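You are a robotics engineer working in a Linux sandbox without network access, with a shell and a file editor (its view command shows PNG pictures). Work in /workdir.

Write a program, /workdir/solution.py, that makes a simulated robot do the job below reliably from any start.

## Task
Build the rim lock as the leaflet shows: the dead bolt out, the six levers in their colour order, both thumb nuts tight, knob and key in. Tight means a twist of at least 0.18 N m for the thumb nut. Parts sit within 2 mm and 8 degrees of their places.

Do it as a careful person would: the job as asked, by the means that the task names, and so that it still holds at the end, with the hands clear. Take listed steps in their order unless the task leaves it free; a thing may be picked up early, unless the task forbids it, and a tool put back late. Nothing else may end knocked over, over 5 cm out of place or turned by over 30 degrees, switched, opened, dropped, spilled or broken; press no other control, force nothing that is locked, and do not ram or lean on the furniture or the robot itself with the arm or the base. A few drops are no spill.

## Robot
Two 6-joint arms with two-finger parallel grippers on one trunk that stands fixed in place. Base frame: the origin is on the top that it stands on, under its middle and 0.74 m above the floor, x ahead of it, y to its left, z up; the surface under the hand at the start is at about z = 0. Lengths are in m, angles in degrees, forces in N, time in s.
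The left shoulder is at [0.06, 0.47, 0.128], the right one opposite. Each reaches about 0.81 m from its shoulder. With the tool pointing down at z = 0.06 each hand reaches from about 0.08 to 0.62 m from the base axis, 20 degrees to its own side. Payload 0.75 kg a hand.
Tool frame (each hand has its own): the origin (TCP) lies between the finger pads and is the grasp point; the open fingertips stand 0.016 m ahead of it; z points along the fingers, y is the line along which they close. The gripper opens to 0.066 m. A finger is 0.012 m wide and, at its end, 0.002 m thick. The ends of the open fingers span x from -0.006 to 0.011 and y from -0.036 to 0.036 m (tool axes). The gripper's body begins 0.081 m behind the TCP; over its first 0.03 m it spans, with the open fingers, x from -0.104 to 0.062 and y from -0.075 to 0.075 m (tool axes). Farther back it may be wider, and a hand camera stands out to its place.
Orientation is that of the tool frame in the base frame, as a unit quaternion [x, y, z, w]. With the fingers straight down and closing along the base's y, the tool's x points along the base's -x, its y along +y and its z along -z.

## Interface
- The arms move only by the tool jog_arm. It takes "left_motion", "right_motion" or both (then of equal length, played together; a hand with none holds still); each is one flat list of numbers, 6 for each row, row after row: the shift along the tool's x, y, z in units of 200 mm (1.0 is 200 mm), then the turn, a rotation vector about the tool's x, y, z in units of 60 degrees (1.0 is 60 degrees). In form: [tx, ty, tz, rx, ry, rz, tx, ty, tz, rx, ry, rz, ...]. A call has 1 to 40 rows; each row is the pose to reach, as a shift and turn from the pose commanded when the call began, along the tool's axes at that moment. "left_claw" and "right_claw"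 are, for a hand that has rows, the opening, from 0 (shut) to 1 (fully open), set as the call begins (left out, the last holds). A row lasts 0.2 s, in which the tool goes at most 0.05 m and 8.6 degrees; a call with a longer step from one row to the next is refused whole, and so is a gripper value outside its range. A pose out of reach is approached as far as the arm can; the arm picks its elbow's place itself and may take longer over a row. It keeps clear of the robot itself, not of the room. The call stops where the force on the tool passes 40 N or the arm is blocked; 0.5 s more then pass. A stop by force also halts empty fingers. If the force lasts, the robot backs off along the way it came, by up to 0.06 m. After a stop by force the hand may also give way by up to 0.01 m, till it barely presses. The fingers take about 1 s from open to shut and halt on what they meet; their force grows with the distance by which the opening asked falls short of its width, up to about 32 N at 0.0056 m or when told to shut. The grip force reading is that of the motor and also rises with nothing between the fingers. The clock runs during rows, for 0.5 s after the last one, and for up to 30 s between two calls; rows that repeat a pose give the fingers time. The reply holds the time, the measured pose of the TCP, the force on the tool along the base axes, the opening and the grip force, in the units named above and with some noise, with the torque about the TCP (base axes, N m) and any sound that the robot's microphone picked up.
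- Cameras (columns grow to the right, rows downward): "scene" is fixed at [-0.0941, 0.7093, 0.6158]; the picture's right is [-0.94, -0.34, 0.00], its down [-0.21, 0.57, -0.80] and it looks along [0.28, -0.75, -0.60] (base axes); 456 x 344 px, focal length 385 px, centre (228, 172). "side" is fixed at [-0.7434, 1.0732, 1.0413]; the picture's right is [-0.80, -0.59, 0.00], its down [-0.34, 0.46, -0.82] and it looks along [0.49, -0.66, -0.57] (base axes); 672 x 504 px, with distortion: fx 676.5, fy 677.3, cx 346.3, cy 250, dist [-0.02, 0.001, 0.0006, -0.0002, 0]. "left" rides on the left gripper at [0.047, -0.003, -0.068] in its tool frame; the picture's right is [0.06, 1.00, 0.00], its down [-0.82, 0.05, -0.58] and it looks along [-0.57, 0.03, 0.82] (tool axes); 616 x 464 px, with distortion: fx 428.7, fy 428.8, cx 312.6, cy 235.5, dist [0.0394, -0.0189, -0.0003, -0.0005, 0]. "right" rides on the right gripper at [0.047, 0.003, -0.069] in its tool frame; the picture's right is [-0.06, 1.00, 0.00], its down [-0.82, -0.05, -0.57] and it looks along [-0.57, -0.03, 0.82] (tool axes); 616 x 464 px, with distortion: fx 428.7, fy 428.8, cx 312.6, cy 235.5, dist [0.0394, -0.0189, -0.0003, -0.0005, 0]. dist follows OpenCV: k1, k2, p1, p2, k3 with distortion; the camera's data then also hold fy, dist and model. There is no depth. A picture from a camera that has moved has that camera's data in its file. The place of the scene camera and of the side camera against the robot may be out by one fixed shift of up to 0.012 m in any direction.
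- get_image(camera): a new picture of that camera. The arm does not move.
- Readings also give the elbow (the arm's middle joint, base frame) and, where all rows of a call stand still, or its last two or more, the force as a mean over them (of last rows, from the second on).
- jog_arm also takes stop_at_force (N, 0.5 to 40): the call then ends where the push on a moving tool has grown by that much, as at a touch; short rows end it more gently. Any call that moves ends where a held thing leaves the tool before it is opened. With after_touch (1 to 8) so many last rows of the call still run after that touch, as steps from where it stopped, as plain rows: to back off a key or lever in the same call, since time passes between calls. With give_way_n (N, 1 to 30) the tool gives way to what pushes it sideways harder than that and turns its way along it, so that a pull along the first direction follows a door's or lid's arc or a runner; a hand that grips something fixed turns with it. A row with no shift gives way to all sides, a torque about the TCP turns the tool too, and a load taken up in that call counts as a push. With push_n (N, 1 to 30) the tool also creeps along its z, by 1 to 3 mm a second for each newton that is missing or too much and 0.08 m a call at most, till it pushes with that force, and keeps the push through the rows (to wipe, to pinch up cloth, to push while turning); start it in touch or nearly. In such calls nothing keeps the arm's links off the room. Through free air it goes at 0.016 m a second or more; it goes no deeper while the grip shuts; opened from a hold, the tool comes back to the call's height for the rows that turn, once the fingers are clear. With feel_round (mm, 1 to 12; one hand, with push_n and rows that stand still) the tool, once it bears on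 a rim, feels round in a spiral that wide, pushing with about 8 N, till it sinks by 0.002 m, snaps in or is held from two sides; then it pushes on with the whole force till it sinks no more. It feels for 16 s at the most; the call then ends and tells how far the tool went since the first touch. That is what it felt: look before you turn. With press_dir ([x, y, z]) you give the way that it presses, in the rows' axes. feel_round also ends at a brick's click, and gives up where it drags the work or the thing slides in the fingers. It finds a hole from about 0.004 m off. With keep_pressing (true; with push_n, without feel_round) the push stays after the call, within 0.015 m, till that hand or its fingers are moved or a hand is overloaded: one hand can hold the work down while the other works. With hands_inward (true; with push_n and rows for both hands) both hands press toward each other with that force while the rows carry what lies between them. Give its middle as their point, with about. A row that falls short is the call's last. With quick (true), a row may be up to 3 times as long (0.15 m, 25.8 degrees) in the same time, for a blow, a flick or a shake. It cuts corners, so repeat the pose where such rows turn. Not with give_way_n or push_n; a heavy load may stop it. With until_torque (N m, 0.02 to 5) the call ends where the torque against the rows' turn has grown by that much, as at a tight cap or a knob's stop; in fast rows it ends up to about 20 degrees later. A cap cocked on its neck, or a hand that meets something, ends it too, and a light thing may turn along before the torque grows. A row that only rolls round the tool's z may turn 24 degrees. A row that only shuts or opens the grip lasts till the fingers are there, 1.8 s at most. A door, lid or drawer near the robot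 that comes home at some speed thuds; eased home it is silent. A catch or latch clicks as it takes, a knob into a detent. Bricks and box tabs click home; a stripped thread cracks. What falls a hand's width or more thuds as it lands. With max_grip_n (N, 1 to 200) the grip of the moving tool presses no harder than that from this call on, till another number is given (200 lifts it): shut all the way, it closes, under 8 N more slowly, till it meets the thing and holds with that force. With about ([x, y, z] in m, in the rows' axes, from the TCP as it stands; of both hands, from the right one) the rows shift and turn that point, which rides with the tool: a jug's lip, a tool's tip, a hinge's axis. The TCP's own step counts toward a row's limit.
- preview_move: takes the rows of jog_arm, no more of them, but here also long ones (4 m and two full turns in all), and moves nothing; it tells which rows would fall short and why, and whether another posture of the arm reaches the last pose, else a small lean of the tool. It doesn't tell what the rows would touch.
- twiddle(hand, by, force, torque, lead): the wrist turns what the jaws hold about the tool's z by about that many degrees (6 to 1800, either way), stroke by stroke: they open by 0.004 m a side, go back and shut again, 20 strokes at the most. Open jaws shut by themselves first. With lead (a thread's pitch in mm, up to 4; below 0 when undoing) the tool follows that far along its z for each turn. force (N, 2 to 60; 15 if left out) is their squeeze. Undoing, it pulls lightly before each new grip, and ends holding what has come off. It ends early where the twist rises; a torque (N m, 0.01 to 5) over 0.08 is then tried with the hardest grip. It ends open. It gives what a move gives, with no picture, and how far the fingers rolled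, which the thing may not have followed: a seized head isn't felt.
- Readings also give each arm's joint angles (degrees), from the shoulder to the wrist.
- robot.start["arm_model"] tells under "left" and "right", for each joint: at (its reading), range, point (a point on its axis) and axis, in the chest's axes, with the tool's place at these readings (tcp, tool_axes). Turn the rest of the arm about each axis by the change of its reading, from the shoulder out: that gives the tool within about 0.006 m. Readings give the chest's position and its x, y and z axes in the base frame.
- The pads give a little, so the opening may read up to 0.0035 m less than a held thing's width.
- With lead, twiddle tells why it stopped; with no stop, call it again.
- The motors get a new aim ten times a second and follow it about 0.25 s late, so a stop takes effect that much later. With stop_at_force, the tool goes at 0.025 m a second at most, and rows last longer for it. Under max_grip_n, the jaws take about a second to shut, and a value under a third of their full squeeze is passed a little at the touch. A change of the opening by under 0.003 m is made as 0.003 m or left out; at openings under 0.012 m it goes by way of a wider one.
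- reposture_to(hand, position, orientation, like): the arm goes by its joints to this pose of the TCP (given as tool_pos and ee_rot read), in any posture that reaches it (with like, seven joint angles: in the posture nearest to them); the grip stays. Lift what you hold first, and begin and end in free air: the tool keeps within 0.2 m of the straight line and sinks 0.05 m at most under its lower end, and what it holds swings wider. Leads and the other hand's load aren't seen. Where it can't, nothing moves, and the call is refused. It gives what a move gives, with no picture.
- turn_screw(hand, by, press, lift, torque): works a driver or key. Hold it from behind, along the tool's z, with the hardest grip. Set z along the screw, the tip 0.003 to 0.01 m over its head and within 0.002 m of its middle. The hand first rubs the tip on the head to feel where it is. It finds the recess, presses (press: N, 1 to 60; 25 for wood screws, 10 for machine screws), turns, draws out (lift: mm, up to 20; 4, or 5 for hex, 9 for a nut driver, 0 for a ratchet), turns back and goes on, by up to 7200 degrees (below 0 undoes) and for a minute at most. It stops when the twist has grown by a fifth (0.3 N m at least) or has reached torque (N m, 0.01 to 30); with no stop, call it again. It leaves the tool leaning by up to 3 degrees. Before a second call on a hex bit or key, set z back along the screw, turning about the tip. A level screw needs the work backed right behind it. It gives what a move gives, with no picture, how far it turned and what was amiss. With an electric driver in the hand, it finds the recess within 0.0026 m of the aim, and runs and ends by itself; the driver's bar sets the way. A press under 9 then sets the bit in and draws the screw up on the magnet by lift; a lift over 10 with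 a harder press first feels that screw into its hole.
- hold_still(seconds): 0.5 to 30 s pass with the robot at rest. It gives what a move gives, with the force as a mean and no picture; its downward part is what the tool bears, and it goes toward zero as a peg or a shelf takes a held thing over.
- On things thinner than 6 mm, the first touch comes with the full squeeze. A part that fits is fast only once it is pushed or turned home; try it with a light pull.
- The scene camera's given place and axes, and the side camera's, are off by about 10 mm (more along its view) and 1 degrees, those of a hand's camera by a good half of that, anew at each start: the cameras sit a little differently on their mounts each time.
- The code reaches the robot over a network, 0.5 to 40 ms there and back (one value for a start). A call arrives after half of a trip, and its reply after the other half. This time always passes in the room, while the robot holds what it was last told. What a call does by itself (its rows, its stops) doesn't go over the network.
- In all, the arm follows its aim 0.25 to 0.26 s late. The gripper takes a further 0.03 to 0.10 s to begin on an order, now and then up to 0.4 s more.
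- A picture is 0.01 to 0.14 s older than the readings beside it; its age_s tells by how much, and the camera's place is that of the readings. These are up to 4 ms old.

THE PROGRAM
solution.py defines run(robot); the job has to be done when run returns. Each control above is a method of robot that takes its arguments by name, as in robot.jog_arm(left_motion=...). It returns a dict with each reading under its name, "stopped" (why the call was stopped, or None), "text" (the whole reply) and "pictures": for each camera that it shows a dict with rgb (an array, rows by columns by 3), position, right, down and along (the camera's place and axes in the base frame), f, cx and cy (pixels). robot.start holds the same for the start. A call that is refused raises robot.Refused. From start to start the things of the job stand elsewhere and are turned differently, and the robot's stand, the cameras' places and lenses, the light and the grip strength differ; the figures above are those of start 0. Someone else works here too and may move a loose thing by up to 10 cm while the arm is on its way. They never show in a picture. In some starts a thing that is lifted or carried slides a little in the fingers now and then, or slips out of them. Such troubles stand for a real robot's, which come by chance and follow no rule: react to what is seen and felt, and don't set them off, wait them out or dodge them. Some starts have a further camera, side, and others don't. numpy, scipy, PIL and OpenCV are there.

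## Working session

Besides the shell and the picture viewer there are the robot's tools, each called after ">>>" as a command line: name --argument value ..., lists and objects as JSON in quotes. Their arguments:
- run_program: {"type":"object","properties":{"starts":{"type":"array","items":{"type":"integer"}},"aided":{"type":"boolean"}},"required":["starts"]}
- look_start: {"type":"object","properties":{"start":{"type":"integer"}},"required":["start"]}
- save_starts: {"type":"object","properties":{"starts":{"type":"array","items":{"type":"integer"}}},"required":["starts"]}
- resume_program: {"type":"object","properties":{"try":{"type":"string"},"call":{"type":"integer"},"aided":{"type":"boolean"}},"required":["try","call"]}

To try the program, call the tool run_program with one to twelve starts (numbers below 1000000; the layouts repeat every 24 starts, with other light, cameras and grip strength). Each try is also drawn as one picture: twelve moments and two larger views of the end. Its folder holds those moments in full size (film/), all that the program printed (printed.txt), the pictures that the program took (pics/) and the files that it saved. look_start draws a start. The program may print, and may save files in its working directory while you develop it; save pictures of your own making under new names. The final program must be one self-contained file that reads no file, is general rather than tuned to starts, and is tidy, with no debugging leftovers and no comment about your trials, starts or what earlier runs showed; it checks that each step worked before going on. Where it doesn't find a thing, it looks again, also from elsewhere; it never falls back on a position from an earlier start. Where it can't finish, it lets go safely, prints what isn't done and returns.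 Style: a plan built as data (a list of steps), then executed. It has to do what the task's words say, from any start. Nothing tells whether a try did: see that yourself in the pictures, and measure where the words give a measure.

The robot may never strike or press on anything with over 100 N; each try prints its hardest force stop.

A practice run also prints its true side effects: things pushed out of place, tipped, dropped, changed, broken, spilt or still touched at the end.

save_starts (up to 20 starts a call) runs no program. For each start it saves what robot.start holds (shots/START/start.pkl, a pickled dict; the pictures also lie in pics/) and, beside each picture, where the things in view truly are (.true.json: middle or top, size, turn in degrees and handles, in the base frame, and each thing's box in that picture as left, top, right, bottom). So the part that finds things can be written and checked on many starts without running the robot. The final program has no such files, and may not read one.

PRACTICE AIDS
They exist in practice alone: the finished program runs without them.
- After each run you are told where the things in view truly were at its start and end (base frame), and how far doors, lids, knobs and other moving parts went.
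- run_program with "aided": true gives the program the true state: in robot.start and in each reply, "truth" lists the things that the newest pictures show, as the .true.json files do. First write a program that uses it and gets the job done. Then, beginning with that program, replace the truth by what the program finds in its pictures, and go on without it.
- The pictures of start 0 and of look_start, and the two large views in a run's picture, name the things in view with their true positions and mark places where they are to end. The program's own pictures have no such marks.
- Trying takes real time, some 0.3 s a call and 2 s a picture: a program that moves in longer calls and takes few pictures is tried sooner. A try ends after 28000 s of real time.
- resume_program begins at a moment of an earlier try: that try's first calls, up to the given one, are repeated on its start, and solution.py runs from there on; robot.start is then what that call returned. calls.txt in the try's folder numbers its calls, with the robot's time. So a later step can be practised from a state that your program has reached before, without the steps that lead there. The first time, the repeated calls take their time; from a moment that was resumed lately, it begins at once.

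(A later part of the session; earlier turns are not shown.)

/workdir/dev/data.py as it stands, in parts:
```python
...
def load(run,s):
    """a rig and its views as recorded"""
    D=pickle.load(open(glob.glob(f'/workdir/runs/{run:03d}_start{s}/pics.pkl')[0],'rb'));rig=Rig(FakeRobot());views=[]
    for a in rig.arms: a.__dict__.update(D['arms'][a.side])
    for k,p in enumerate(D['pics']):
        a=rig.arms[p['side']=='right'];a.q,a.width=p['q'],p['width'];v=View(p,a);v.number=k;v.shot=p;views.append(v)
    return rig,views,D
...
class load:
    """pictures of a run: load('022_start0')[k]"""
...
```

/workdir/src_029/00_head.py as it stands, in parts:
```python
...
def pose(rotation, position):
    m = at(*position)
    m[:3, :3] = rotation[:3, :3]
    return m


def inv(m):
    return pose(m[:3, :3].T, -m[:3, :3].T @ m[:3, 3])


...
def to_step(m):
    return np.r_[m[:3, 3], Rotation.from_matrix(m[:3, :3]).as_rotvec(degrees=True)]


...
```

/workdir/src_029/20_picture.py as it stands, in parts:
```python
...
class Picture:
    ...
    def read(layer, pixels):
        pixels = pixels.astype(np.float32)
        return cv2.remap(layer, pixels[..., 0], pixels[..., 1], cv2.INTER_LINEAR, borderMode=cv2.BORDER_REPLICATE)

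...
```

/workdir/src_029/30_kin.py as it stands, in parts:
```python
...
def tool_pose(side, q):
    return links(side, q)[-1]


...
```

```bash
cd /workdir && cat dev/pv.py dev/data.py; cat src/20_picture.py src/52_view.py src/55_calib.py; python3 dev/pv.py 030_start63 28o 0o 12o 20o
```

```text
# pv.py run idx... : pictures of a run with believed places overlaid (append r for raw)
exec(open('/workdir/dev/data.py').read())
K=kinds();D=load(sys.argv[1]);ims=[];lab=[]
for a in sys.argv[2:]:
    k=int(a.rstrip('rzo'));p=D[k];pic=Picture(p);items=[]
    if 'o' in a:
        items=[(K[n].shape if n in K else case_shape(),inv(p['cam'])@M) for n,M in p['places'] if M is not None and (n in K or n=='case') and not(p['held'] and p['held'][0]==n) and np.linalg.norm((inv(p['cam'])@M)[:3,3])<250]
        if p['held']: items.append((K[p['held'][0]].shape,inv(p['Y'])@p['held'][1]))
    ims.append(overlay(pic,items,2,(130,40,490,312) if 'z' in a else None));lab.append(a)
n=len(ims);cols=1 if n==1 else 2 if n<=4 else 3;w=1500//cols if n>1 else 1100
cv2.imwrite('/workdir/tmp/a.png',fitmont(ims,cols,w,w*3//4,lab))
exec(open('/workdir/dev/lib.py').read())
_D={}
def run11(s):
    if s not in _D: _D[s]=pickle.load(open(f'/workdir/runs/011_start{s}/pics.pkl','rb'))
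    return _D[s]
def raw(p,gain=None):
    im=p['rgb'][:,:,::-1].astype(float)
    if gain is None: gain=min(3,235/np.percentile(im,99))
    return np.clip(im*gain,0,255).astype(np.uint8)
def crop(p,c,half,scale=3,gain=None):
    pic=Picture(p);u=pic.project(apply(inv(p['cam']),np.array(c,float)))
    h=half*pic.focal[0]/np.linalg.norm(p['cam'][:3,3]-c)
    s=scale
    M=np.array([[s/(2*h),0,-(u[0]-h)*s/(2*h)],[0,s/(2*h),-(u[1]-h)*s/(2*h)]])
    im=cv2.warpAffine(p['rgb'][:,:,::-1].copy(),M,(s,s),flags=cv2.INTER_CUBIC).astype(float)
    if gain is None: gain=min(3,235/np.percentile(im,99))
    return np.clip(im*gain,0,255).astype(np.uint8)
def truth(s):
    T={}
    for p in run11(s)['pics']:
        for t in p['truth'] or []:
            L=T.setdefault(t['name'],[]);c=np.array(t['centre'])*1000
            if all(np.linalg.norm(c-o['c'])>8 for o in L): L.append(dict(t,c=c))
    return T
def aimed(p,T):
    L=T[p['tag']];cam=p['cam']
    return min(L,key=lambda t:np.linalg.norm(t['c']-cam[:3,3]))
def views_of(s,idx,place,shape,extra=(),reach=24,cov=spread(3,3,3,1.5,1.5,1.5)):
    V=[]
    for i in idx:
        p=run11(s)['pics'][i];pic=Picture(p);bl=[(fingers_bulk(p['width']),inv(p['Y']),1.5)]+[(sh,inv(p['cam'])@M,m) for sh,M,m in extra]
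        M=inv(p['cam'])@place
        c=[pic.fit(shape,m,cov,bl,reach=8) for _,m in pic.slide(shape,M,reach,bl,3)]
        if not c: continue
        f=max(c,key=lambda f:f.score);V.append([pic,f.place,bl,p])
    return V
def show(V,sh,name='tmp/a.png',cols=4,w=450,h=330):
    cv2.imwrite(name,fitmont([overlay(v[0],[(sh,v[1])],4,'auto',blockers=v[2]) for v in V],cols,w,h))
def worlds(V,ref):
    for v in V: print(to_step(inv(ref)@v[3]['cam']@v[1]).round(1))
def learn_world(make,par,sets,fixed=(),widths=(5,4,3,2,1.4,1,1,.8,.8),sig=3.,level=.3,reach=24,extra=()):
    """sets: (start, indices, world place); one pose per set, small corrections per view"""
    par=dict(par);p0=dict(par);names=[k for k in par if k not in fixed];n=len(names)
    W=[M.copy() for _,_,M in sets];V=[]
    for k,(s,idx,M) in enumerate(sets):
        for v in views_of(s,idx,M,make(par),reach=reach,extra=extra,cov=spread(2,2,2,1,1,1)):
            V.append(v+[k,v[3]['cam']])
    cs=np.array([.4,.4,.4,.15,.15,.15])
    for width in widths:
        sh=make(par);alt=[make({**par,k:par[k]+.01}) for k in names]
        N=n+6*len(W)+6*len(V);H=np.zeros((N,N));g=np.zeros(N);sc=[]
        H[:n,:n]=np.eye(n)/sig**2;g[:n]=[(p0[k]-par[k])/sig**2 for k in names]
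        for k,M in enumerate(W):
            w=np.array([20,20,20,level,level,10.])**-2 if lean(sets[k][2])%180<1 or lean(sets[k][2])>179 else np.array([20,20,20,10,10,10.])**-2
            a=n+6*k;H[a:a+6,a:a+6]+=np.diag(w);g[a:a+6]-=w*to_step(inv(sets[k][2])@M)
        for j,v in enumerate(V):
            pic,M,bl,p,k,cam=v
            i,a=pic.visible(sh,M,bl);b0=n+6*len(W)+6*j
            e=to_step(inv(W[k])@cam@M);A=np.zeros((6,N));A[:,b0:b0+6]=np.eye(6);A[:,n+6*k:n+6*k+6]=-np.eye(6)
            C=carry(inv(M));I=np.linalg.inv(C@np.diag(cs**2)@C.T);H+=A.T@I@A;g-=A.T@I@e
            if len(i)<8: sc.append(0);continue
            X,px,nr=pic.outline(sh,M,i,a);off,sure=pic.edges_near(px,nr,2.5*width+1)
            Wt=sure/(1+(off/width)**2)**2;b=Wt.argmax(1);r=np.arange(len(i));w=Wt[r,b]/(0.25+0.03*np.bincount(i)[i]);o=off[r,b]
            sc.append(np.mean(sure[r,b]*np.exp(-.5*(o/.9)**2)))
            J=np.zeros((len(i),N));J[:,b0:b0+6]=pic.rates(M,X,nr)
            for c,s in enumerate(alt): J[:,c]=np.sum((pic.project(apply(M,s.points(i,a)))-px)*nr,1)/.01
            H+=J.T@(J*w[:,None]);g+=J.T@(w*o)
        d=np.linalg.solve(H,g)
        for k,x in zip(names,d): par[k]+=x
        for k in range(len(W)): W[k]=W[k]@from_step(d[n+6*k:n+6*k+6])
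        for j,v in enumerate(V): v[1]=v[1]@from_step(d[n+6*len(W)+6*j:][:6])
    sd=np.sqrt(np.diag(np.linalg.inv(H)))
    print(' '.join(f'{k}={par[k]:.2f}'+(f'(±{s:.1f})' if s>.15 else '') for k,s in zip(names,sd)));print('scores',np.round(sc,2))
    for M,(s,_,M0) in zip(W,sets): print(' set',s,(M[:3,3]-M0[:3,3]).round(1),to_step(inv(M0)@M)[3:].round(1))
    return par,V,W
class FakeRobot:
    class Refused(Exception): pass
    def __init__(s,start=0): s.start=pickle.load(open(f'/workdir/shots/{start}/start.pkl','rb'))
def load(run,s):
    """a rig and its views as recorded"""
    D=pickle.load(open(glob.glob(f'/workdir/runs/{run:03d}_start{s}/pics.pkl')[0],'rb'));rig=Rig(FakeRobot());views=[]
    for a in rig.arms: a.__dict__.update(D['arms'][a.side])
    for k,p in enumerate(D['pics']):
        a=rig.arms[p['side']=='right'];a.q,a.width=p['q'],p['width'];v=View(p,a);v.number=k;v.shot=p;views.append(v)
    return rig,views,D
def truth_of(D):
    T={}
    for p in D['pics']:
        for t in p['truth'] or []:
            L=T.setdefault(t['name'],[]);c=np.array(t['centre'])*1000
            if all(np.linalg.norm(c-o['c'])>8 for o in L): L.append(dict(t,c=c))
    return T
NAMES=['dead bolt']+[c+' lever' for c in LEVER_TINTS]+['key bush','packing washer','latch','latch spring','follower','cover','thumb nut','thumb nut','key','knob']
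TRUE={'thumb nut':'thumb nut','key bush':'key bush','follower':'knob follower','knob':'door knob'}
def bench13(s):
    rig,V,D=load(13,s);n=[v.arm.side for v in V].index('right');S=V[:9]+V[n:n+9];B=Bench(rig,NAMES);P=pickle.load(open(f'/workdir/tmp/bench{s}.pkl','rb'))
    for i,t in enumerate(rig.things): t.place=P['things'][i]
    for a,o,g in zip(rig.arms,P['off'],P['grey']): a.offsets=o;B.grey[a]=g
    return B,S,V,D

class load:
    """pictures of a run: load('022_start0')[k]"""
    def __init__(s,name):
        s.dir=sorted(glob.glob(f'/workdir/runs/{name}*'),key=len)[0];s.D=pickle.load(open(s.dir+'/pics.pkl','rb'));s.pics=s.D['pics']
        s.files=sorted([f for f in glob.glob(s.dir+'/pics/*.png')],key=lambda f:int(os.path.basename(f).split('_')[0]))
        s.files=[f for f in s.files if not os.path.basename(f).startswith('000_')]
    def __getitem__(s,k):
        p=s.pics[k]
        if p['rgb'] is None:
            for f in s.files:
                if f.endswith(p['side']+'.png') and np.allclose(json.load(open(f[:-3]+'json'))['position'],p['position'],atol=2e-5) and abs(json.load(open(f[:-3]+'json')).get('age_s',0)-p['age_s'])<1e-6:
                    p['rgb']=cv2.imread(f)[:,:,::-1].copy();break
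        return p
class FakeRobot:
    Refused=Exception
    def __init__(s): s.start=pickle.load(open('/workdir/shots/0/start.pkl','rb'))
def world(run,k):
    """rig, bench and builder as they were before step k"""
    exec(open('/workdir/dev/x_run.py').read().split('def state')[1].join(['def state','']).split('def _picture')[0],globals());globals()['CALLS']=[0]
    rig=Rig(FakeRobot());bench=Bench(rig,PART_NAMES);restore(rig,bench,pickle.load(open(f'/workdir/runs/{run}/state{k}.pkl','rb')))
    for t in rig.things:
        if t.place is not None: t.place=from_step(to_step(t.place))
    return rig,bench,Builder(rig,bench)
class OldView(View):
    def __init__(s,p,rig):
        Picture.__init__(s,p);s.arm=rig.arms[p['side']=='right'];s.q=p['q'];s.width=round(p['width'],1);s.fix=np.eye(4);s._cam=p['cam']
    @property
    def camera(s): return s.fix@s._cam
# ---------------------------------------------------------------- pictures

class Fit:
    """A pose in the camera, what the picture alone says about it, and how well the edges matched."""

    def __init__(self, place, info=np.zeros((6, 6)), pull=np.zeros(6), score=0.0, count=0):
        self.place, self.info, self.pull, self.score, self.count = place, info, pull, score, count
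        self.evidence = count * (score - 0.25)


class Picture:
    """An undistorted picture in which edge models are found."""

    def __init__(self, shot):
        self.focal = np.array([shot["f"], shot.get("fy", shot["f"])])
        self.centre = np.array([shot["cx"], shot["cy"]])
        self.size = shot["rgb"].shape[1::-1]
        lens = np.array([[self.focal[0], 0, self.centre[0]], [0, self.focal[1], self.centre[1]], [0, 0, 1]])
        maps = cv2.initUndistortRectifyMap(lens, np.array(shot.get("dist", np.zeros(5)), float), None, lens,
                                           self.size, cv2.CV_32FC1)
        raw = cv2.remap(shot["rgb"].astype(np.float32), *maps, cv2.INTER_CUBIC, borderMode=cv2.BORDER_REPLICATE)
        self.rgb = cv2.GaussianBlur(np.clip(raw, 0, 255), (0, 0), 0.8)
        self.slopes = [cv2.Scharr(self.rgb, cv2.CV_32F, *d) / 32 for d in ((1, 0), (0, 1))]
        level = cv2.GaussianBlur(self.rgb.mean(axis=2), (0, 0), 2)
        self.grain = float(np.percentile(np.linalg.norm(self.slopes[0], axis=2), 35))
        self.faint = (0.5 + 1.6 * self.grain + 0.02 * level).astype(np.float32)
        axes = np.c_[shot["right"], shot["down"], shot["along"]]
        self.given = pose(Rotation.from_matrix(axes).as_matrix(), np.array(shot["position"]) * 1000)

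    def project(self, points):
        return points[..., :2] / np.maximum(points[..., 2:], 1e-3) * self.focal + self.centre

    def rays(self, pixels):
        flat = (np.asarray(pixels, float) - self.centre) / self.focal
        return np.concatenate([flat, np.ones_like(flat[..., :1])], axis=-1)

    def inside(self, pixels, border=4):
        return np.all((pixels > border) & (pixels < np.array(self.size) - 1 - border), axis=-1)

    @staticmethod
    def read(layer, pixels):
        pixels = pixels.astype(np.float32)
        return cv2.remap(layer, pixels[..., 0], pixels[..., 1], cv2.INTER_LINEAR, borderMode=cv2.BORDER_REPLICATE)

    def clear(self, seen, blockers):
        """Which points, given in the camera, are in the picture and behind no blocker: (shape, place, margin)."""
        keep = (seen[:, 2] > 20) & self.inside(self.project(seen))
        for other, where, margin in blockers:
            k = np.flatnonzero(keep)
            keep[k] = ~other.hides(inv(where)[:3, 3], apply(inv(where), seen[k]), margin)
        return keep

    def visible(self, shape, place, blockers=()):
        index, along = shape.seen_from(inv(place)[:3, 3])
        keep = self.clear(apply(place, shape.points(index, along)), blockers)
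        return index[keep], along[keep]

    def outline(self, shape, place, index, along):
        """Pixels of edge samples, and the edges' normals there."""
        points = shape.points(index, along)
        pixels = self.project(apply(place, points))
        ahead = self.project(apply(place, points + 0.1 * unit(shape.edges[index, 1] - shape.edges[index, 0])))
        return points, pixels, unit(ahead - pixels)[:, ::-1] * [1, -1]

    def across(self, pixels, normals):
        """Slope across edges with these normals, and how sure it is (0 to 1) that one runs there."""
        gx, gy = (self.read(s, pixels) for s in self.slopes)
        nx, ny = normals[:, None, :1], normals[:, None, 1:]
        slope = np.linalg.norm(gx * nx + gy * ny, axis=-1)
        clean = np.maximum(slope - 1.2 * np.linalg.norm(gy * nx - gx * ny, axis=-1), 0) ** 2
        return slope, clean / (clean + self.read(self.faint, pixels) ** 2)

    def edges_near(self, pixels, normals, reach):
        """For each sample the offsets of the edges found along its normal, and their weights."""
        offsets = np.arange(-int(reach) - 1, int(reach) + 2, dtype=float)
        slope, sure = self.across(pixels[:, None] + offsets[None, :, None] * normals[:, None], normals)
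        a, b, c = slope[:, :-2], slope[:, 1:-1], slope[:, 2:]
        peak = (b > a) & (b >= c)
        fine = np.where(peak, 0.5 * (a - c) / np.minimum(a - 2 * b + c, -1e-6), 0)
        return offsets[1:-1] + fine, peak * sure[:, 1:-1]

    def rates(self, place, points, normals):
        """How many pixels each sample moves along its normal for a step of the shape in its own axes."""
        seen = apply(place, points)
        scaled = normals * self.focal / seen[:, 2:]
        g = np.c_[scaled, -np.sum(scaled * seen[:, :2], axis=1) / seen[:, 2]] @ place[:3, :3]
        return np.c_[g, np.radians(np.cross(points, g))]

    def fit(self, shape, start, cov, blockers=(), reach=6.0, prior=None):
        """Pulls the shape onto the edges within reach pixels, held to the prior pose by cov."""
        stiff, prior = np.linalg.inv(cov), start if prior is None else prior
        place, index = start, None
        for width in [w for w in (16, 9, 5, 2.5) if w < reach] + [1.4, 0.8]:
            if index is None or width > 2:
                index, along = self.visible(shape, place, blockers)
            if len(index) < 8:
                return Fit(start)
            points, pixels, normals = self.outline(shape, place, index, along)
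            offsets, sure = self.edges_near(pixels, normals, 2.5 * width + 1)
            rates, rows = self.rates(place, points, normals), np.arange(len(index))
            # the samples of one edge err together, and so count for less than their number
            share = 1 / (0.25 + 0.03 * np.bincount(index)[index]) / max(1.0, (width / 2) ** 2)
            away, step = to_step(inv(prior) @ place), np.zeros(6)
            for _ in range(5):
                miss = offsets - (rates @ step)[:, None]
                weights = sure / (1 + (miss / width) ** 2) ** 2
                best = weights.argmax(axis=1)
                w = weights[rows, best] * share
                info = rates.T @ (rates * w[:, None])
                step = np.linalg.solve(info + stiff, rates.T @ (w * offsets[rows, best]) - stiff @ away)
            place = place @ from_step(step)
        miss = offsets[rows, best] - rates @ step
        score = np.mean(sure[rows, best] * np.exp(-0.5 * (miss / 0.9) ** 2))
        return Fit(place, info, rates.T @ (w * miss), float(score), len(index))

    def slide(self, shape, place, reach, blockers=(), keep=1):
        """The best places of the shape when it is shifted across the view by up to reach pixels."""
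        index, along = self.visible(shape, place, blockers)
        if len(index) < 8:
            return []
        pick = np.linspace(0, len(index) - 1, min(len(index), 260)).astype(int)
        points, pixels, normals = self.outline(shape, place, index[pick], along[pick])
        steps = np.arange(-reach, reach + 1, 2.0)
        shifts = np.stack(np.meshgrid(steps, steps), axis=-1).reshape(-1, 2)
        score = self.across(pixels[:, None] + shifts[None], normals)[1].mean(axis=0).reshape(len(steps), -1)
        peaks = np.flatnonzero(score >= cv2.dilate(score, np.ones((5, 5), np.uint8)))
        depth = apply(place, points)[:, 2].mean()
        return [(score.flat[k], at(*(shifts[k] / self.focal * depth), 0) @ place)
                for k in peaks[np.argsort(-score.flat[peaks])[:keep]]]


# ---------------------------------------------------------------- views

class View(Picture):
    """A picture from a hand's camera, with the posture in which it was taken."""

    def __init__(self, shot, arm):
        super().__init__(shot)
        self.arm, self.q, self.fix, self.width = arm, arm.q, arm.fix, round(arm.width, 1)

    @property
    def camera(self):
        return self.fix @ self.arm.chain(self.q)[-1] @ self.arm.camera

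    def blockers(self, things, margin=-0.1):
        """The fingers and the things, as far as they are in this picture."""
        found, back = [(fingers_bulk(self.width), inv(self.arm.camera), 1.5)], inv(self.camera)
        for thing in things:
            pixels = self.project(apply(back @ thing.place, thing.shape.hull))
            if np.all(pixels.max(axis=0) > 0) and np.all(pixels.min(axis=0) < self.size):
                found.append((thing.shape, back @ thing.place, margin))
        return found

    def ground(self, pixels, height=0.0):
        """Where the rays through the pixels meet a level plane."""
        camera = self.camera
        rays = self.rays(pixels) @ camera[:3, :3].T
        return camera[:3, 3] + rays * ((height - camera[2, 3]) / np.minimum(rays[..., 2:], -0.05))

    def locate(self, shape, guess, cov, blockers):
        """The best fit of a shape near a guessed place in the room; its place is given in the camera."""
        prior = inv(self.camera) @ guess
        doubt = np.sqrt(cov.diagonal()[:3].max()) * self.focal[0] / max(np.linalg.norm(prior[:3, 3]), 60)
        starts = [prior]
        if doubt > 2:
            starts += [place for _, place in self.slide(shape, prior, 2 * int(min(1.5 * doubt, 30)), blockers, 3)]
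        fits = [self.fit(shape, start, cov, blockers, 6 if doubt < 12 else 12, prior) for start in starts]

        def merit(fit):
            away = to_step(inv(prior) @ fit.place)
            return fit.score - 0.002 * away @ np.linalg.solve(cov, away)
        return max(fits, key=merit)

    def observe(self, shape, guess, cov, blockers):
        """The place of a shape and its covariance once this picture is taken in, and the fit behind them."""
        fit = self.locate(shape, guess, cov, blockers)
        eye = inv(fit.place)[:3, 3] - shape.hull.mean(axis=0)
        # a slight error in a shape's size makes a large one in its distance
        ray = np.r_[eye, 0, 0, 0] * shape.vague / np.linalg.norm(np.ptp(shape.hull, axis=0))
        damping = np.linalg.inv(np.eye(6) + fit.info @ np.outer(ray, ray))
        pull = fit.pull + fit.info @ to_step(inv(guess) @ self.camera @ fit.place)
        cov = np.linalg.inv(np.linalg.inv(cov) + damping @ fit.info)
        return guess @ from_step(cov @ damping @ pull), cov, fit

    def shows(self, shape, place, blockers):
        """How much of the near side of a shape at this place is in sight."""
        place = inv(self.camera) @ place
        if np.linalg.norm(place[:3, 3]) > SIGHT:
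            return 0.0
        index, along = shape.seen_from(inv(place)[:3, 3], most=120)
        return self.clear(apply(place, shape.points(index, along)), blockers).sum() / max(len(index), 1)

    def tint(self, points):
        """Redness, blueness and brightness, as logarithms, of what shows within the outline of points in the room."""
        outline = cv2.convexHull(self.project(apply(inv(self.camera), points)).clip(-1e4, 1e4).astype(np.int32))
        mask = cv2.fillConvexPoly(np.zeros(self.rgb.shape[:2], np.uint8), outline, 1) > 0
        r, g, b = np.log(self.rgb[mask] + 6).T if mask.any() else np.zeros((3, 1))
        return np.median([r - g, b - g, g], axis=1)

    def spots(self, things, supports):
        """Where unexplained edges run in several directions, on the table or the supports, as (strength, pixel)."""
        pixels = np.stack(np.meshgrid(*(np.arange(1.5, n, 4) for n in self.size)), axis=-1)
        seen = apply(inv(self.camera), self.ground(pixels, 3.0)).reshape(-1, 3)
        free = self.clear(seen, self.blockers([t for t in things if t not in supports], 2.5))
        free = (free & (np.linalg.norm(seen, axis=1) < SIGHT)).reshape(pixels.shape[:2]).astype(np.uint8)
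        free = cv2.resize(cv2.erode(free, None), self.size, interpolation=cv2.INTER_NEAREST)
        for thing in supports:
            place = inv(self.camera) @ thing.place
            edges = thing.shape.edges[np.unique(self.visible(thing.shape, place, self.blockers(supports))[0])]
            for ends in apply(place, edges[:, :2]):
                if ends[:, 2].min() > 20:
                    cv2.line(free, *self.project(ends).astype(int).tolist(), 0, 6)
        xx, xy, yy = (np.sum(self.slopes[i] * self.slopes[j], axis=2) for i, j in ((0, 0), (0, 1), (1, 1)))
        tensor = np.dstack([xx, xy, yy]) * (free / (xx + yy + (6 * self.faint) ** 2))[..., None]
        found = []
        for sigma in (7, 18):
            xx, xy, yy = cv2.split(cv2.GaussianBlur(tensor, (0, 0), sigma))
            lesser = sigma * (xx + yy - np.hypot(xx - yy, 2 * xy))
            peaks = np.argwhere((lesser > 0.7) & (lesser >= cv2.dilate(lesser, np.ones((3 * sigma,) * 2))))
            found += [(lesser[y, x], np.array([x, y], float)) for y, x in peaks]
        found.sort(key=lambda spot: -spot[0])
        return [spot for k, spot in enumerate(found) if all(np.linalg.norm(spot[1] - other) > 18 for _, other in found[:k])]

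    def share(self, shape, fit):
        """How much of the shape's near side this picture shows."""
        return fit.count / max(len(shape.seen_from(inv(fit.place)[:3, 3])[0]), 1)

    def hunt(self, shape, places, reach, cell, cov, things, tries=4):
        """The best fit of a shape that lies like one of the places, anywhere within reach of them."""
        centre = np.mean([apply(place, shape.hull).mean(axis=0) for place in places], axis=0)
        size = np.linalg.norm(np.ptp(shape.hull, axis=0)) / 2
        chart, blockers = Chart([self], centre, reach + 1.2 * size, cell, things), self.blockers(things)
        matches = chart.sweep(shape, places, reach, keep=1)[:tries]
        pixels = 3 * cell * self.focal[0] / np.linalg.norm(centre - chart.eye)
        fits = [self.fit(shape, inv(self.camera) @ place, cov, blockers, max(6, 2 * pixels)) for _, place in matches]
        return max(fits, key=lambda fit: fit.score * min(1, self.share(shape, fit) / 0.6))


# ---------------------------------------------------------------- calibration

ARM_SPREAD = np.array([0.3, 0.3, 1.0, 1.0, 1.0, 1.0, 3.0, 3.0, 3.0, 0.7, 0.4, 0.6, 0.3, 0.3, 0.3])
ARM_SLACK = spread(0.3, 0.3, 0.3, 0.08, 0.08, 0.08)  # what the arm's model leaves unexplained, in the hand's axes


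def with_slack(info, thing_in_hand):
    """What a fit says about the arm's model, given that the model is not exact."""
    a = carry(inv(thing_in_hand))
    return info @ np.linalg.inv(np.eye(6) + a @ ARM_SLACK @ a.T @ info)


def calibrate(arms, fixtures, sightings):
    """Fits the arms' offsets and the places of the fixtures, which stand level, to all sightings of them."""
    column = {arm: 15 * k for k, arm in enumerate(arms)}
    column.update({thing: 15 * len(arms) + 3 * k for k, thing in enumerate(fixtures)})
    stiff = np.r_[np.tile(ARM_SPREAD ** -2, len(arms)), np.full(3 * len(fixtures), 1e-5)]
    for _ in range(8):
        normal = np.diag(stiff)
        pull = -stiff * np.r_[np.ravel([arm.offsets for arm in arms]), np.zeros(3 * len(fixtures))]
        for arm, q, thing, in_hand, info in sightings:
            frames, back = arm.chain(q), inv(thing.place)
            miss = to_step(back @ frames[-1] @ in_hand)
            rates = np.zeros((6, len(stiff)))
            rates[:, column[arm]:column[arm] + 15] = np.c_[carry(back)[:, :3], joint_rates(frames, thing.place),
                                                           carry(back @ frames[-1])]
            rates[[0, 1, 5], column[thing] + np.arange(3)] = -1
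            weighed = rates.T @ info / np.sqrt(1 + miss @ info @ miss / 15)
            normal, pull = normal + weighed @ rates, pull - weighed @ miss
        step = np.linalg.solve(normal, pull)
        for arm in arms:
            arm.offsets = arm.offsets + step[column[arm]:column[arm] + 15]
        for thing in fixtures:
            x, y, angle = step[column[thing]:column[thing] + 3]
            thing.place = thing.place @ at(x, y, 0) @ rz(angle)
        if np.abs(step).max() < 0.03:
            break
```

View /workdir/tmp/a.png

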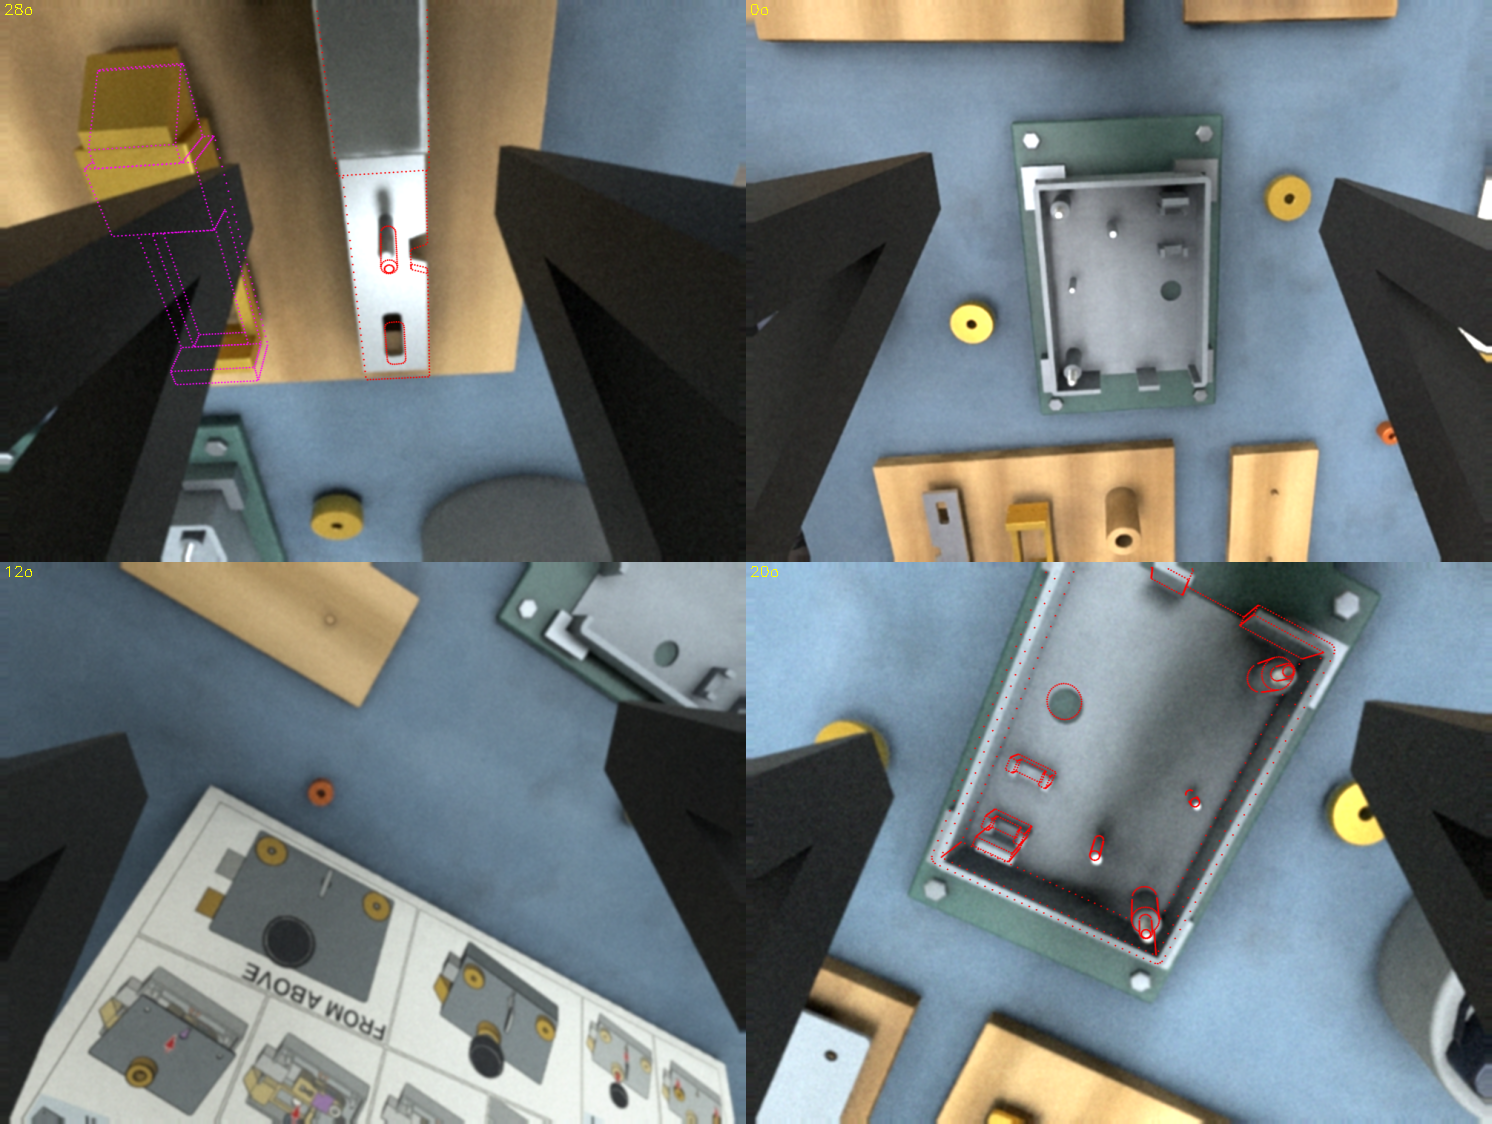

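```bash
cd /workdir && sed -n '/^def fingers_shape/,/^def hand_bulk/p' src/40_models.py; cat > tmp/c1.py <<'E'
exec(open('/workdir/dev/data.py').read())
np.set_printoptions(precision=2,suppress=True,linewidth=200)
for d in sorted(glob.glob('runs/02[5-9]_*')+glob.glob('runs/030_*')):
    try: D=pickle.load(open(d+'/pics.pkl','rb'))
    except Exception: continue
    for s in ('left','right'):
        P=[p for p in D['pics'] if p['side']==s]
        if not P: continue
        p=P[0];axes=np.c_[p["right"],p["down"],p["along"]];given=pose(Rotation.from_matrix(axes).as_matrix(),np.array(p["position"])*1000)
        G=inv(tool_pose(s,p['q']))@given;A=D['arms'][s]
        print(d[5:],s[0],to_step(inv(G)@p['Y']),to_step(inv(p['Y'])@A['camera'])[:3],A['offsets'][9:12])
E
python3 tmp/c1.py
```

```text
def fingers_shape(width):
    shape = Shape()
    for sign in (1, -1):
        def side(points):
            return (np.array(points, float) + [0, width / 2, 0]) * [1, sign, 1]
        root = [(16.38, 4.49, -25), (16.78, 19.81, -25), (-16.09, 19.81, -25), (-16.09, 3.94, -25)]
        tip = [(8.55, 0, 16.42), (8.55, 1.51, 16.49), (-1.36, 1.51, 16.3), (-1.36, -0.11, 16.3)]
        finger = Shape().loft(side([root, tip])[:, ::sign], solid=False)
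        finger.edges = finger.edges[finger.edges[:, :2, 2].max(axis=1) > -25]
        shape.add(finger.mark(side([(6.83, 4.2, -25), (2.25, 1.78, -1.1), (-6.32, 4.13, -25)]), (0, -sign, 0)))
    return shape


@functools.lru_cache(maxsize=None)
def fingers_bulk(width, cuts=(0, 61)):
    """Both fingers and their carriages; each finger is cut in pieces at these distances from its tip."""
    shape = Shape()
    for sign in (1, -1):
        rings = [[(x, y, FINGER_TIP - s) for x in (-1.4 - 0.36 * s, 8.6 + 0.2 * s) for y in (0.1 * s, 1.5 + 0.446 * s)]
                 for s in cuts]
        pieces = [a + b for a, b in zip(rings, rings[1:])] + [list(itertools.product((-26, 26), (5, 33), (-30, -81)))]
        shape.corners += [(np.array(piece) + [0, width / 2, 0]) * [1, sign, 1] for piece in pieces]
    return shape


@functools.lru_cache(maxsize=None)
def hand_bulk(width):
025_start1 l [ -4.08  -4.54 -10.33  -0.21   0.14  -0.05] [-0.04  0.02 -0.05] [-0.15 -0.13 -0.59]
025_start1 r [ 2.61 -1.67 -8.09  0.   -0.43  0.71] [ 0.15 -0.02 -0.01] [-0.   -0.16 -0.37]
025_start13 l [-4.41  2.93 -7.98 -0.29  0.22 -0.53] [-0.03 -0.    0.01] [-0.28 -0.09 -0.61]
025_start13 r [ 1.68 -4.61 -0.03  0.83 -0.06 -0.13] [-0.02  0.06 -0.03] [-0.17 -0.04  0.02]
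025_start16 l [ 1.32  2.78 -2.87 -0.32  0.31 -0.05] [-0.03  0.02  0.01] [-0.08 -0.1  -0.24]
025_start16 r [ 2.96  5.18 -5.44  0.21  0.09 -0.42] [-0.03  0.   -0.02] [-0.19  0.23 -0.24]
025_start22 l [-4.35  2.28 -7.75 -0.04  0.35  0.06] [-0.07  0.05 -0.01] [-0.09 -0.03 -0.27]
025_start22 r [ -7.21   2.75 -13.77   0.2    0.1    0.12] [-0.03 -0.04 -0.01] [-0.21  0.18 -0.14]
025_start6 l [-3.36 -0.07  7.46 -0.41  0.3   0.05] [-0.01  0.02  0.01] [-0.1  -0.15 -0.55]
025_start6 r [ 2.28  0.83  9.38  0.34 -0.15 -0.19] [ 0.02  0.09 -0.04] [-0.23  0.14 -0.23]
025_start8 l [ 0.24 -1.58  0.74 -0.   -0.05  0.3 ] [ 0.01  0.03 -0.02] [-0.12  0.07 -0.22]
025_start8 r [ 0.61 -3.94 -0.42  0.61  0.07 -0.12] [-0.03  0.08 -0.04] [-0.1   0.11 -0.09]
026_start12 l [ 2.88  2.37  7.39 -0.13  0.54 -0.12] [-0.03 -0.   -0.01] [-0.08  0.12 -0.02]
026_start12 r [ 1.18 -5.35 -6.15  0.52  0.48  0.02] [-0.04  0.06 -0.05] [-0.09  0.06 -0.27]
026_start17 l [ 6.62  3.49  4.48 -0.62 -0.66  0.17] [ 0.06 -0.   -0.01] [-0.18 -0.01 -0.45]
026_start17 r [-2.4  -6.66 -5.52 -0.49  0.26  0.16] [ 0.08 -0.02 -0.05] [-0.37  0.15 -0.35]
026_start19 l [ 0.62  0.3   1.06 -0.08  0.04  0.57] [-0.12  0.   -0.01] [-0.21 -0.28 -0.38]
026_start19 r [-0.7   0.31  5.28 -0.22  0.01  0.17] [ 0.    0.05 -0.02] [-0.35  0.11 -0.56]
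026_start20 l [ 5.37  3.45  2.34 -0.43  0.25 -0.03] [-0.05 -0.04 -0.02] [-0.21 -0.24 -0.34]
026_start20 r [ -1.21  -3.5  -12.67   0.31  -0.17  -0.09] [ 0.1   0.09 -0.07] [-0.3   0.14 -0.43]
026_start22 l [-4.24  2.19 -7.81  0.04  0.31  0.  ] [-0.07  0.05 -0.01] [-0.11 -0.11 -0.16]
026_start22 r [ -7.27   2.76 -13.74   0.22   0.13   0.07] [-0.03 -0.03 -0.01] [-0.21  0.19 -0.04]
026_start3 l [-1.53 -2.18 11.22 -0.03 -0.01  0.31] [-0.02 -0.01 -0.03] [-0.03 -0.26 -0.45]
026_start3 r [-0.83 -2.02  3.89  0.42 -0.07  0.17] [-0.01  0.04 -0.05] [-0.14  0.02 -0.17]
027_start26 l [-2.28 -3.21  8.23  0.77  0.14 -0.14] [-0.08  0.05 -0.07] [ 0.03 -0.04 -0.41]
027_start26 r [-6.61  2.12  3.71  0.01  0.43 -0.07] [ 0.03  0.1  -0.07] [-0.11  0.02 -0.4 ]
027_start29 l [-6.78  2.44  7.06 -0.38  0.91 -0.37] [-0.03  0.01 -0.  ] [-0.09 -0.23 -0.45]
027_start29 r [ -1.51   2.37 -10.12  -0.19   0.04  -0.13] [ 0.03  0.04 -0.02] [-0.18  0.11 -0.38]
027_start31 l [-2.87  0.22 -0.27 -0.06 -0.28  0.39] [ 0.08  0.03 -0.01] [-0.35 -0.05 -0.06]
027_start31 r [-0.51  2.4  -4.42  0.19 -0.15 -0.66] [ 0.1   0.   -0.03] [-0.24  0.07 -0.36]
027_start33 l [ 2.08  2.15 -6.16  0.1   0.13  0.31] [ 0.03  0.03 -0.04] [-0.11  0.06  0.01]
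027_start33 r [ 6.16  2.41  3.19 -0.1  -0.39 -0.01] [0.   0.01 0.  ] [-0.06  0.1  -0.27]
027_start41 l [-5.62 -0.5   6.46 -0.16  0.14 -0.38] [-0.06 -0.01 -0.01] [-0.2  -0.08 -0.53]
027_start41 r [-5.09  0.93 -3.79 -0.33  0.03  0.55] [ 0.02 -0.01  0.01] [-0.22  0.15 -0.26]
027_start46 l [-3.01 -1.91 -0.46 -0.18 -0.09 -0.22] [-0.01  0.12 -0.1 ] [-0.18 -0.02 -0.12]
027_start46 r [  3.38  -7.66 -11.77   0.35   0.22  -0.18] [-0.    0.04  0.  ] [-0.06  0.2  -0.27]
028_start26 l [-2.2  -3.21  8.62  0.79  0.16 -0.18] [-0.08  0.04 -0.07] [-0.04 -0.04 -0.27]
028_start26 r [-6.45  1.91  3.54 -0.02  0.35 -0.13] [ 0.02  0.11 -0.07] [-0.16 -0.04 -0.19]
028_start31 l [-2.87  0.2  -0.24 -0.02 -0.22  0.38] [ 0.07  0.03 -0.01] [-0.35  0.02 -0.05]
028_start31 r [-0.56  2.53 -4.38  0.22 -0.14 -0.66] [ 0.1   0.   -0.03] [-0.35  0.09 -0.37]
028_start41 l [-5.7  -0.46  6.49 -0.16  0.14 -0.35] [-0.06 -0.01 -0.  ] [-0.14 -0.03 -0.39]
028_start41 r [-4.79  0.91 -3.46 -0.35  0.02  0.47] [ 0.01 -0.01  0.01] [-0.29  0.2  -0.24]
028_start46 l [-3.01 -1.94 -0.56 -0.18 -0.05 -0.26] [-0.01  0.11 -0.1 ] [-0.16 -0.06 -0.13]
028_start46 r [  3.37  -7.74 -11.75   0.35   0.24  -0.18] [-0.01  0.05  0.  ] [-0.03  0.24 -0.31]
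029_start16 l [ 1.34  2.77 -2.89 -0.34  0.26 -0.08] [-0.03  0.01  0.01] [-0.07 -0.14 -0.3 ]
029_start16 r [ 2.88  5.26 -5.34  0.23  0.13 -0.38] [-0.04  0.01 -0.02] [-0.21  0.25 -0.36]
029_start26 l [-2.34 -3.16  8.69  0.78  0.2  -0.19] [-0.08  0.04 -0.07] [-0.03 -0.11 -0.52]
029_start26 r [-6.39  2.06  3.11 -0.01  0.37 -0.09] [ 0.03  0.1  -0.07] [-0.08 -0.09 -0.33]
029_start29 l [-6.7   2.45  6.95 -0.38  0.9  -0.38] [-0.03  0.01 -0.  ] [-0.09 -0.23 -0.48]
029_start29 r [ -1.48   2.37 -10.15  -0.22   0.04  -0.1 ] [ 0.03  0.04 -0.02] [-0.1   0.13 -0.4 ]
029_start31 l [-2.77  0.12 -0.29 -0.01 -0.28  0.39] [ 0.08  0.02 -0.01] [-0.29 -0.   -0.07]
029_start31 r [-0.57  2.43 -4.23  0.18 -0.14 -0.66] [ 0.1   0.   -0.03] [-0.31  0.1  -0.33]
029_start41 l [-5.65 -0.43  6.43 -0.16  0.15 -0.34] [-0.06 -0.   -0.01] [-0.17 -0.07 -0.51]
029_start41 r [-4.8   0.91 -3.52 -0.32  0.03  0.48] [ 0.01 -0.01  0.01] [-0.27  0.18 -0.27]
029_start46 l [-3.07 -1.95 -0.53 -0.18 -0.06 -0.22] [-0.01  0.11 -0.11] [-0.2  -0.04 -0.12]
029_start46 r [  3.57  -7.82 -11.87   0.38   0.18  -0.21] [-0.01  0.05 -0.01] [-0.06  0.22 -0.33]
030_start48 l [ 2.74 -1.49 -8.39 -0.44  0.29  0.26] [-0.12  0.01 -0.08] [ 0.04 -0.09 -0.16]
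030_start48 r [-3.76  1.27 -7.25  0.45  0.24 -0.1 ] [ 0.02  0.02 -0.03] [ 0.03  0.14 -0.47]
030_start58 l [ 0.53 -5.67 -9.58 -0.01 -0.34  0.73] [ 0.14  0.09 -0.03] [-0.12  0.05 -0.17]
030_start58 r [-2.64  0.45  7.93  0.27  0.24 -0.29] [ 0.04  0.03 -0.02] [-0.15 -0.14 -0.19]
030_start59 l [-2.9  -1.26 -9.35  0.74 -0.02 -0.09] [ 0.    0.06 -0.04] [-0.08  0.02 -0.25]
030_start59 r [ 0.01  2.47 -0.51  0.2  -0.39  0.17] [ 0.04  0.02 -0.01] [-0.19  0.15 -0.49]
030_start62 l [-1.21 -3.91 10.99 -0.09 -0.04 -0.25] [ 0.05  0.01 -0.03] [-0.11  0.06 -0.25]
030_start62 r [-3.95  1.82 14.46 -0.12 -0.07  0.31] [ 0.   -0.02  0.02] [-0.13  0.1  -0.44]
030_start63 l [-1.54  2.51  8.37  0.26  0.03 -0.34] [0.04 0.02 0.01] [-0.3  -0.25 -0.49]
030_start63 r [-0.07  0.07 -0.46 -0.16 -0.08 -0.07] [0.26 0.08 0.22] [-11.29   0.26   6.83]
030_start66 l [ 4.21 -1.74 10.15  0.11  0.25  0.08] [-0.03 -0.05 -0.01] [-0.29  0.08  0.02]
030_start66 r [ 0.17  1.89  2.17  0.09  0.22 -0.33] [-0.01 -0.    0.  ] [-0.22  0.09 -0.19]
```

```bash
cd /workdir && cat src/30_kin.py; sed -n '/^def hand_bulk/,/^def [a-z_]*shape/p' src/40_models.py | head -50; python3 dev/tx.py 030_start66 532 540 right | cut -c1-300; grep -n "stand_bulk" -A6 src/40_models.py
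```

```text
# ---------------------------------------------------------------- arm geometry

SHOULDER = {"left": (60, 470, 128), "right": (60, -470, 128)}
JOINT_SIGN = {"left": np.array([-1, 1, 1, -1, 1, -1]), "right": np.ones(6)}
JOINT_LOW = np.array([-175, -104, 2, -175, 6, -175])  # the wrist is kept bent one way
JOINT_HIGH = np.array([175, 70, 178, 175, 126, 175])
ELBOW_OFFSET, UPPER_ARM, FOREARM, HAND = 59.5, 300.0, 300.0, 199.7
HAND_CORE = np.array([(0, y, -69, 143.5) for y in (-36, 0, 36)] + [(2, y, 2, 133) for y in (-26, 0, 26)])  # point, distance
DOWN = ry(180)


def links(side, q):
    """The frame behind each joint, and last the tool's."""
    frames = [at(*SHOULDER[side]) @ rz(q[0])]
    for step in (ry(q[1]), at(ELBOW_OFFSET, 0, UPPER_ARM) @ ry(q[2]), at(0, 0, FOREARM) @ rz(q[3]),
                 ry(q[4]), rz(q[5]), at(0, 0, HAND)):
        frames.append(frames[-1] @ step)
    return frames


def tool_pose(side, q):
    return links(side, q)[-1]


def joint_angles(side, tool):
    """Joint angles for a tool pose, with the elbow up and the wrist bent down; None when out of reach."""
    wrist = tool[:3, 3] - HAND * tool[:3, 2] - SHOULDER[side]
    upper = np.hypot(ELBOW_OFFSET, UPPER_ARM)
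    cosine = (wrist @ wrist - upper ** 2 - FOREARM ** 2) / (2 * upper * FOREARM)
    if abs(cosine) > 1:
        return None
    bend, offset = np.arccos(cosine), np.arctan2(ELBOW_OFFSET, UPPER_ARM)
    rise = np.arctan2(np.hypot(*wrist[:2]), wrist[2]) - np.arctan2(FOREARM * np.sin(bend), upper + FOREARM * cosine)
    q = np.degrees([np.arctan2(wrist[1], wrist[0]), rise - offset, bend + offset])
    w = (rz(q[0]) @ ry(q[1] + q[2]))[:3, :3].T @ tool[:3, :3]
    return np.r_[q, np.degrees([np.arctan2(w[1, 2], w[0, 2]), np.arccos(np.clip(w[2, 2], -1, 1)),
                                np.arctan2(w[2, 1], -w[2, 0])])]


def joint_room(q):
    return -np.inf if q is None else min((q - JOINT_LOW).min(), (JOINT_HIGH - q).min())


def base_room(side, q):
    """How far the hand stays outside the ball round the arm's base that the robot keeps it out of."""
    points = apply(tool_pose(side, q), HAND_CORE[:, :3]) - (*SHOULDER[side][:2], 84)
    return (np.linalg.norm(points, axis=1) - HAND_CORE[:, 3]).min()


def joint_rates(frames, place):
    """The step of a thing that rides on the tool, in its own axes, for a degree of each joint."""
    back = inv(place)
    return np.array([carry(back @ f)[:, 3 + axis] for f, axis in zip(frames, (2, 1, 1, 2, 1, 2))]).T


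def hand_bulk(width):
    """The fingers as they are, and the rail, the two cameras and the wrist with a margin."""
    shape = Shape().add(fingers_bulk(width, (0, 4, 9, 16, 26, 40, 61)))
    shape.corners.append(np.array([(a * x, b * y, z) for x, y, back in ((27, 78, -100), (39, 36, -118))
                                   for a, b, z in itertools.product((-1, 1), (-1, 1), (back, -77))], float))
    shape.bulk(30, 68, -16, 16, -96, -64).prism(circle(0, 0, 44, 12), -230, -112)
    shape.corners.append(np.array([(x, y, z) for x, z in ((-112, -88), (-122, -115), (-70, -145), (-35, -140), (-35, -105))
                                   for y in (-32, 32)], float))
    return shape


def stand_bulk():
    """The table top, the robot's leaning pole and the bases of its arms."""
    shape = Shape().bulk(-900, 900, -900, 900, -50, 0).rod(0, 0, 52, 0, 38)
    for rings in ((0, 38, 45), (-5, 102, 33)), ((0, 90, 23), (-190, 700, 23)):
        shape.loft([np.c_[circle(x, 0, radius, 12), np.full(12, z)] for x, z, radius in rings])
    for x, y, _ in SHOULDER.values():
        shape.rod(x, y, 102, 0, 10).rod(x, y, 66, 0, 78).rod(x, y, 54, 78, 200).bulk(x - 210, x, y - 50, y + 50, 0, 62)
    return shape


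# ---------------------------------------------------------------- the shapes of the lock and its boards

def jig_shape():
532 reposture_to 889.8 [-0.0834, -0.1115, 0.0764] [2.0, -1.6, -0.8] 0.066 0.0 
533 jog_arm 895.2 [0.1995, -0.3034, 0.2225] [-1.4, -1.4, -1.6] 0.0389 0.0 
534 jog_arm 898.5 [0.03, -0.0759, 0.0566] [0.7, -0.3, 0.4] 0.0389 0.2 
535 get_image      taken
536 jog_arm 900.0 [0.03, -0.0734, 0.0355] [0.6, -1.6, 1.4] 0.0389 0.0 
537 jog_arm 900.9 [0.0302, -0.0722, 0.0308] [0.2, 0.6, 1.3] 0.0389 0.1 
539 reposture_to 901.7 [0.03, -0.0725, 0.0302] [-0.5, 0.3, 1.5] 0.0389 0.2 
41:def stand_bulk():
42-    """The table top, the robot's leaning pole and the bases of its arms."""
43-    shape = Shape().bulk(-900, 900, -900, 900, -50, 0).rod(0, 0, 52, 0, 38)
44-    for rings in ((0, 38, 45), (-5, 102, 33)), ((0, 90, 23), (-190, 700, 23)):
45-        shape.loft([np.c_[circle(x, 0, radius, 12), np.full(12, z)] for x, z, radius in rings])
46-    for x, y, _ in SHOULDER.values():
47-        shape.rod(x, y, 102, 0, 10).rod(x, y, 66, 0, 78).rod(x, y, 54, 78, 200).bulk(x - 210, x, y - 50, y + 50, 0, 62)
```

```bash
cd /workdir && python3 dev/pv.py 030_start66 87o 88o 89o; ls runs/030_start66/film
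```

```text
00_0s.png
01_26s.png
02_66s.png
03_106s.png
04_172s.png
05_214s.png
06_297s.png
07_371s.png
08_513s.png
09_636s.png
10_831s.png
11_916s.png
```

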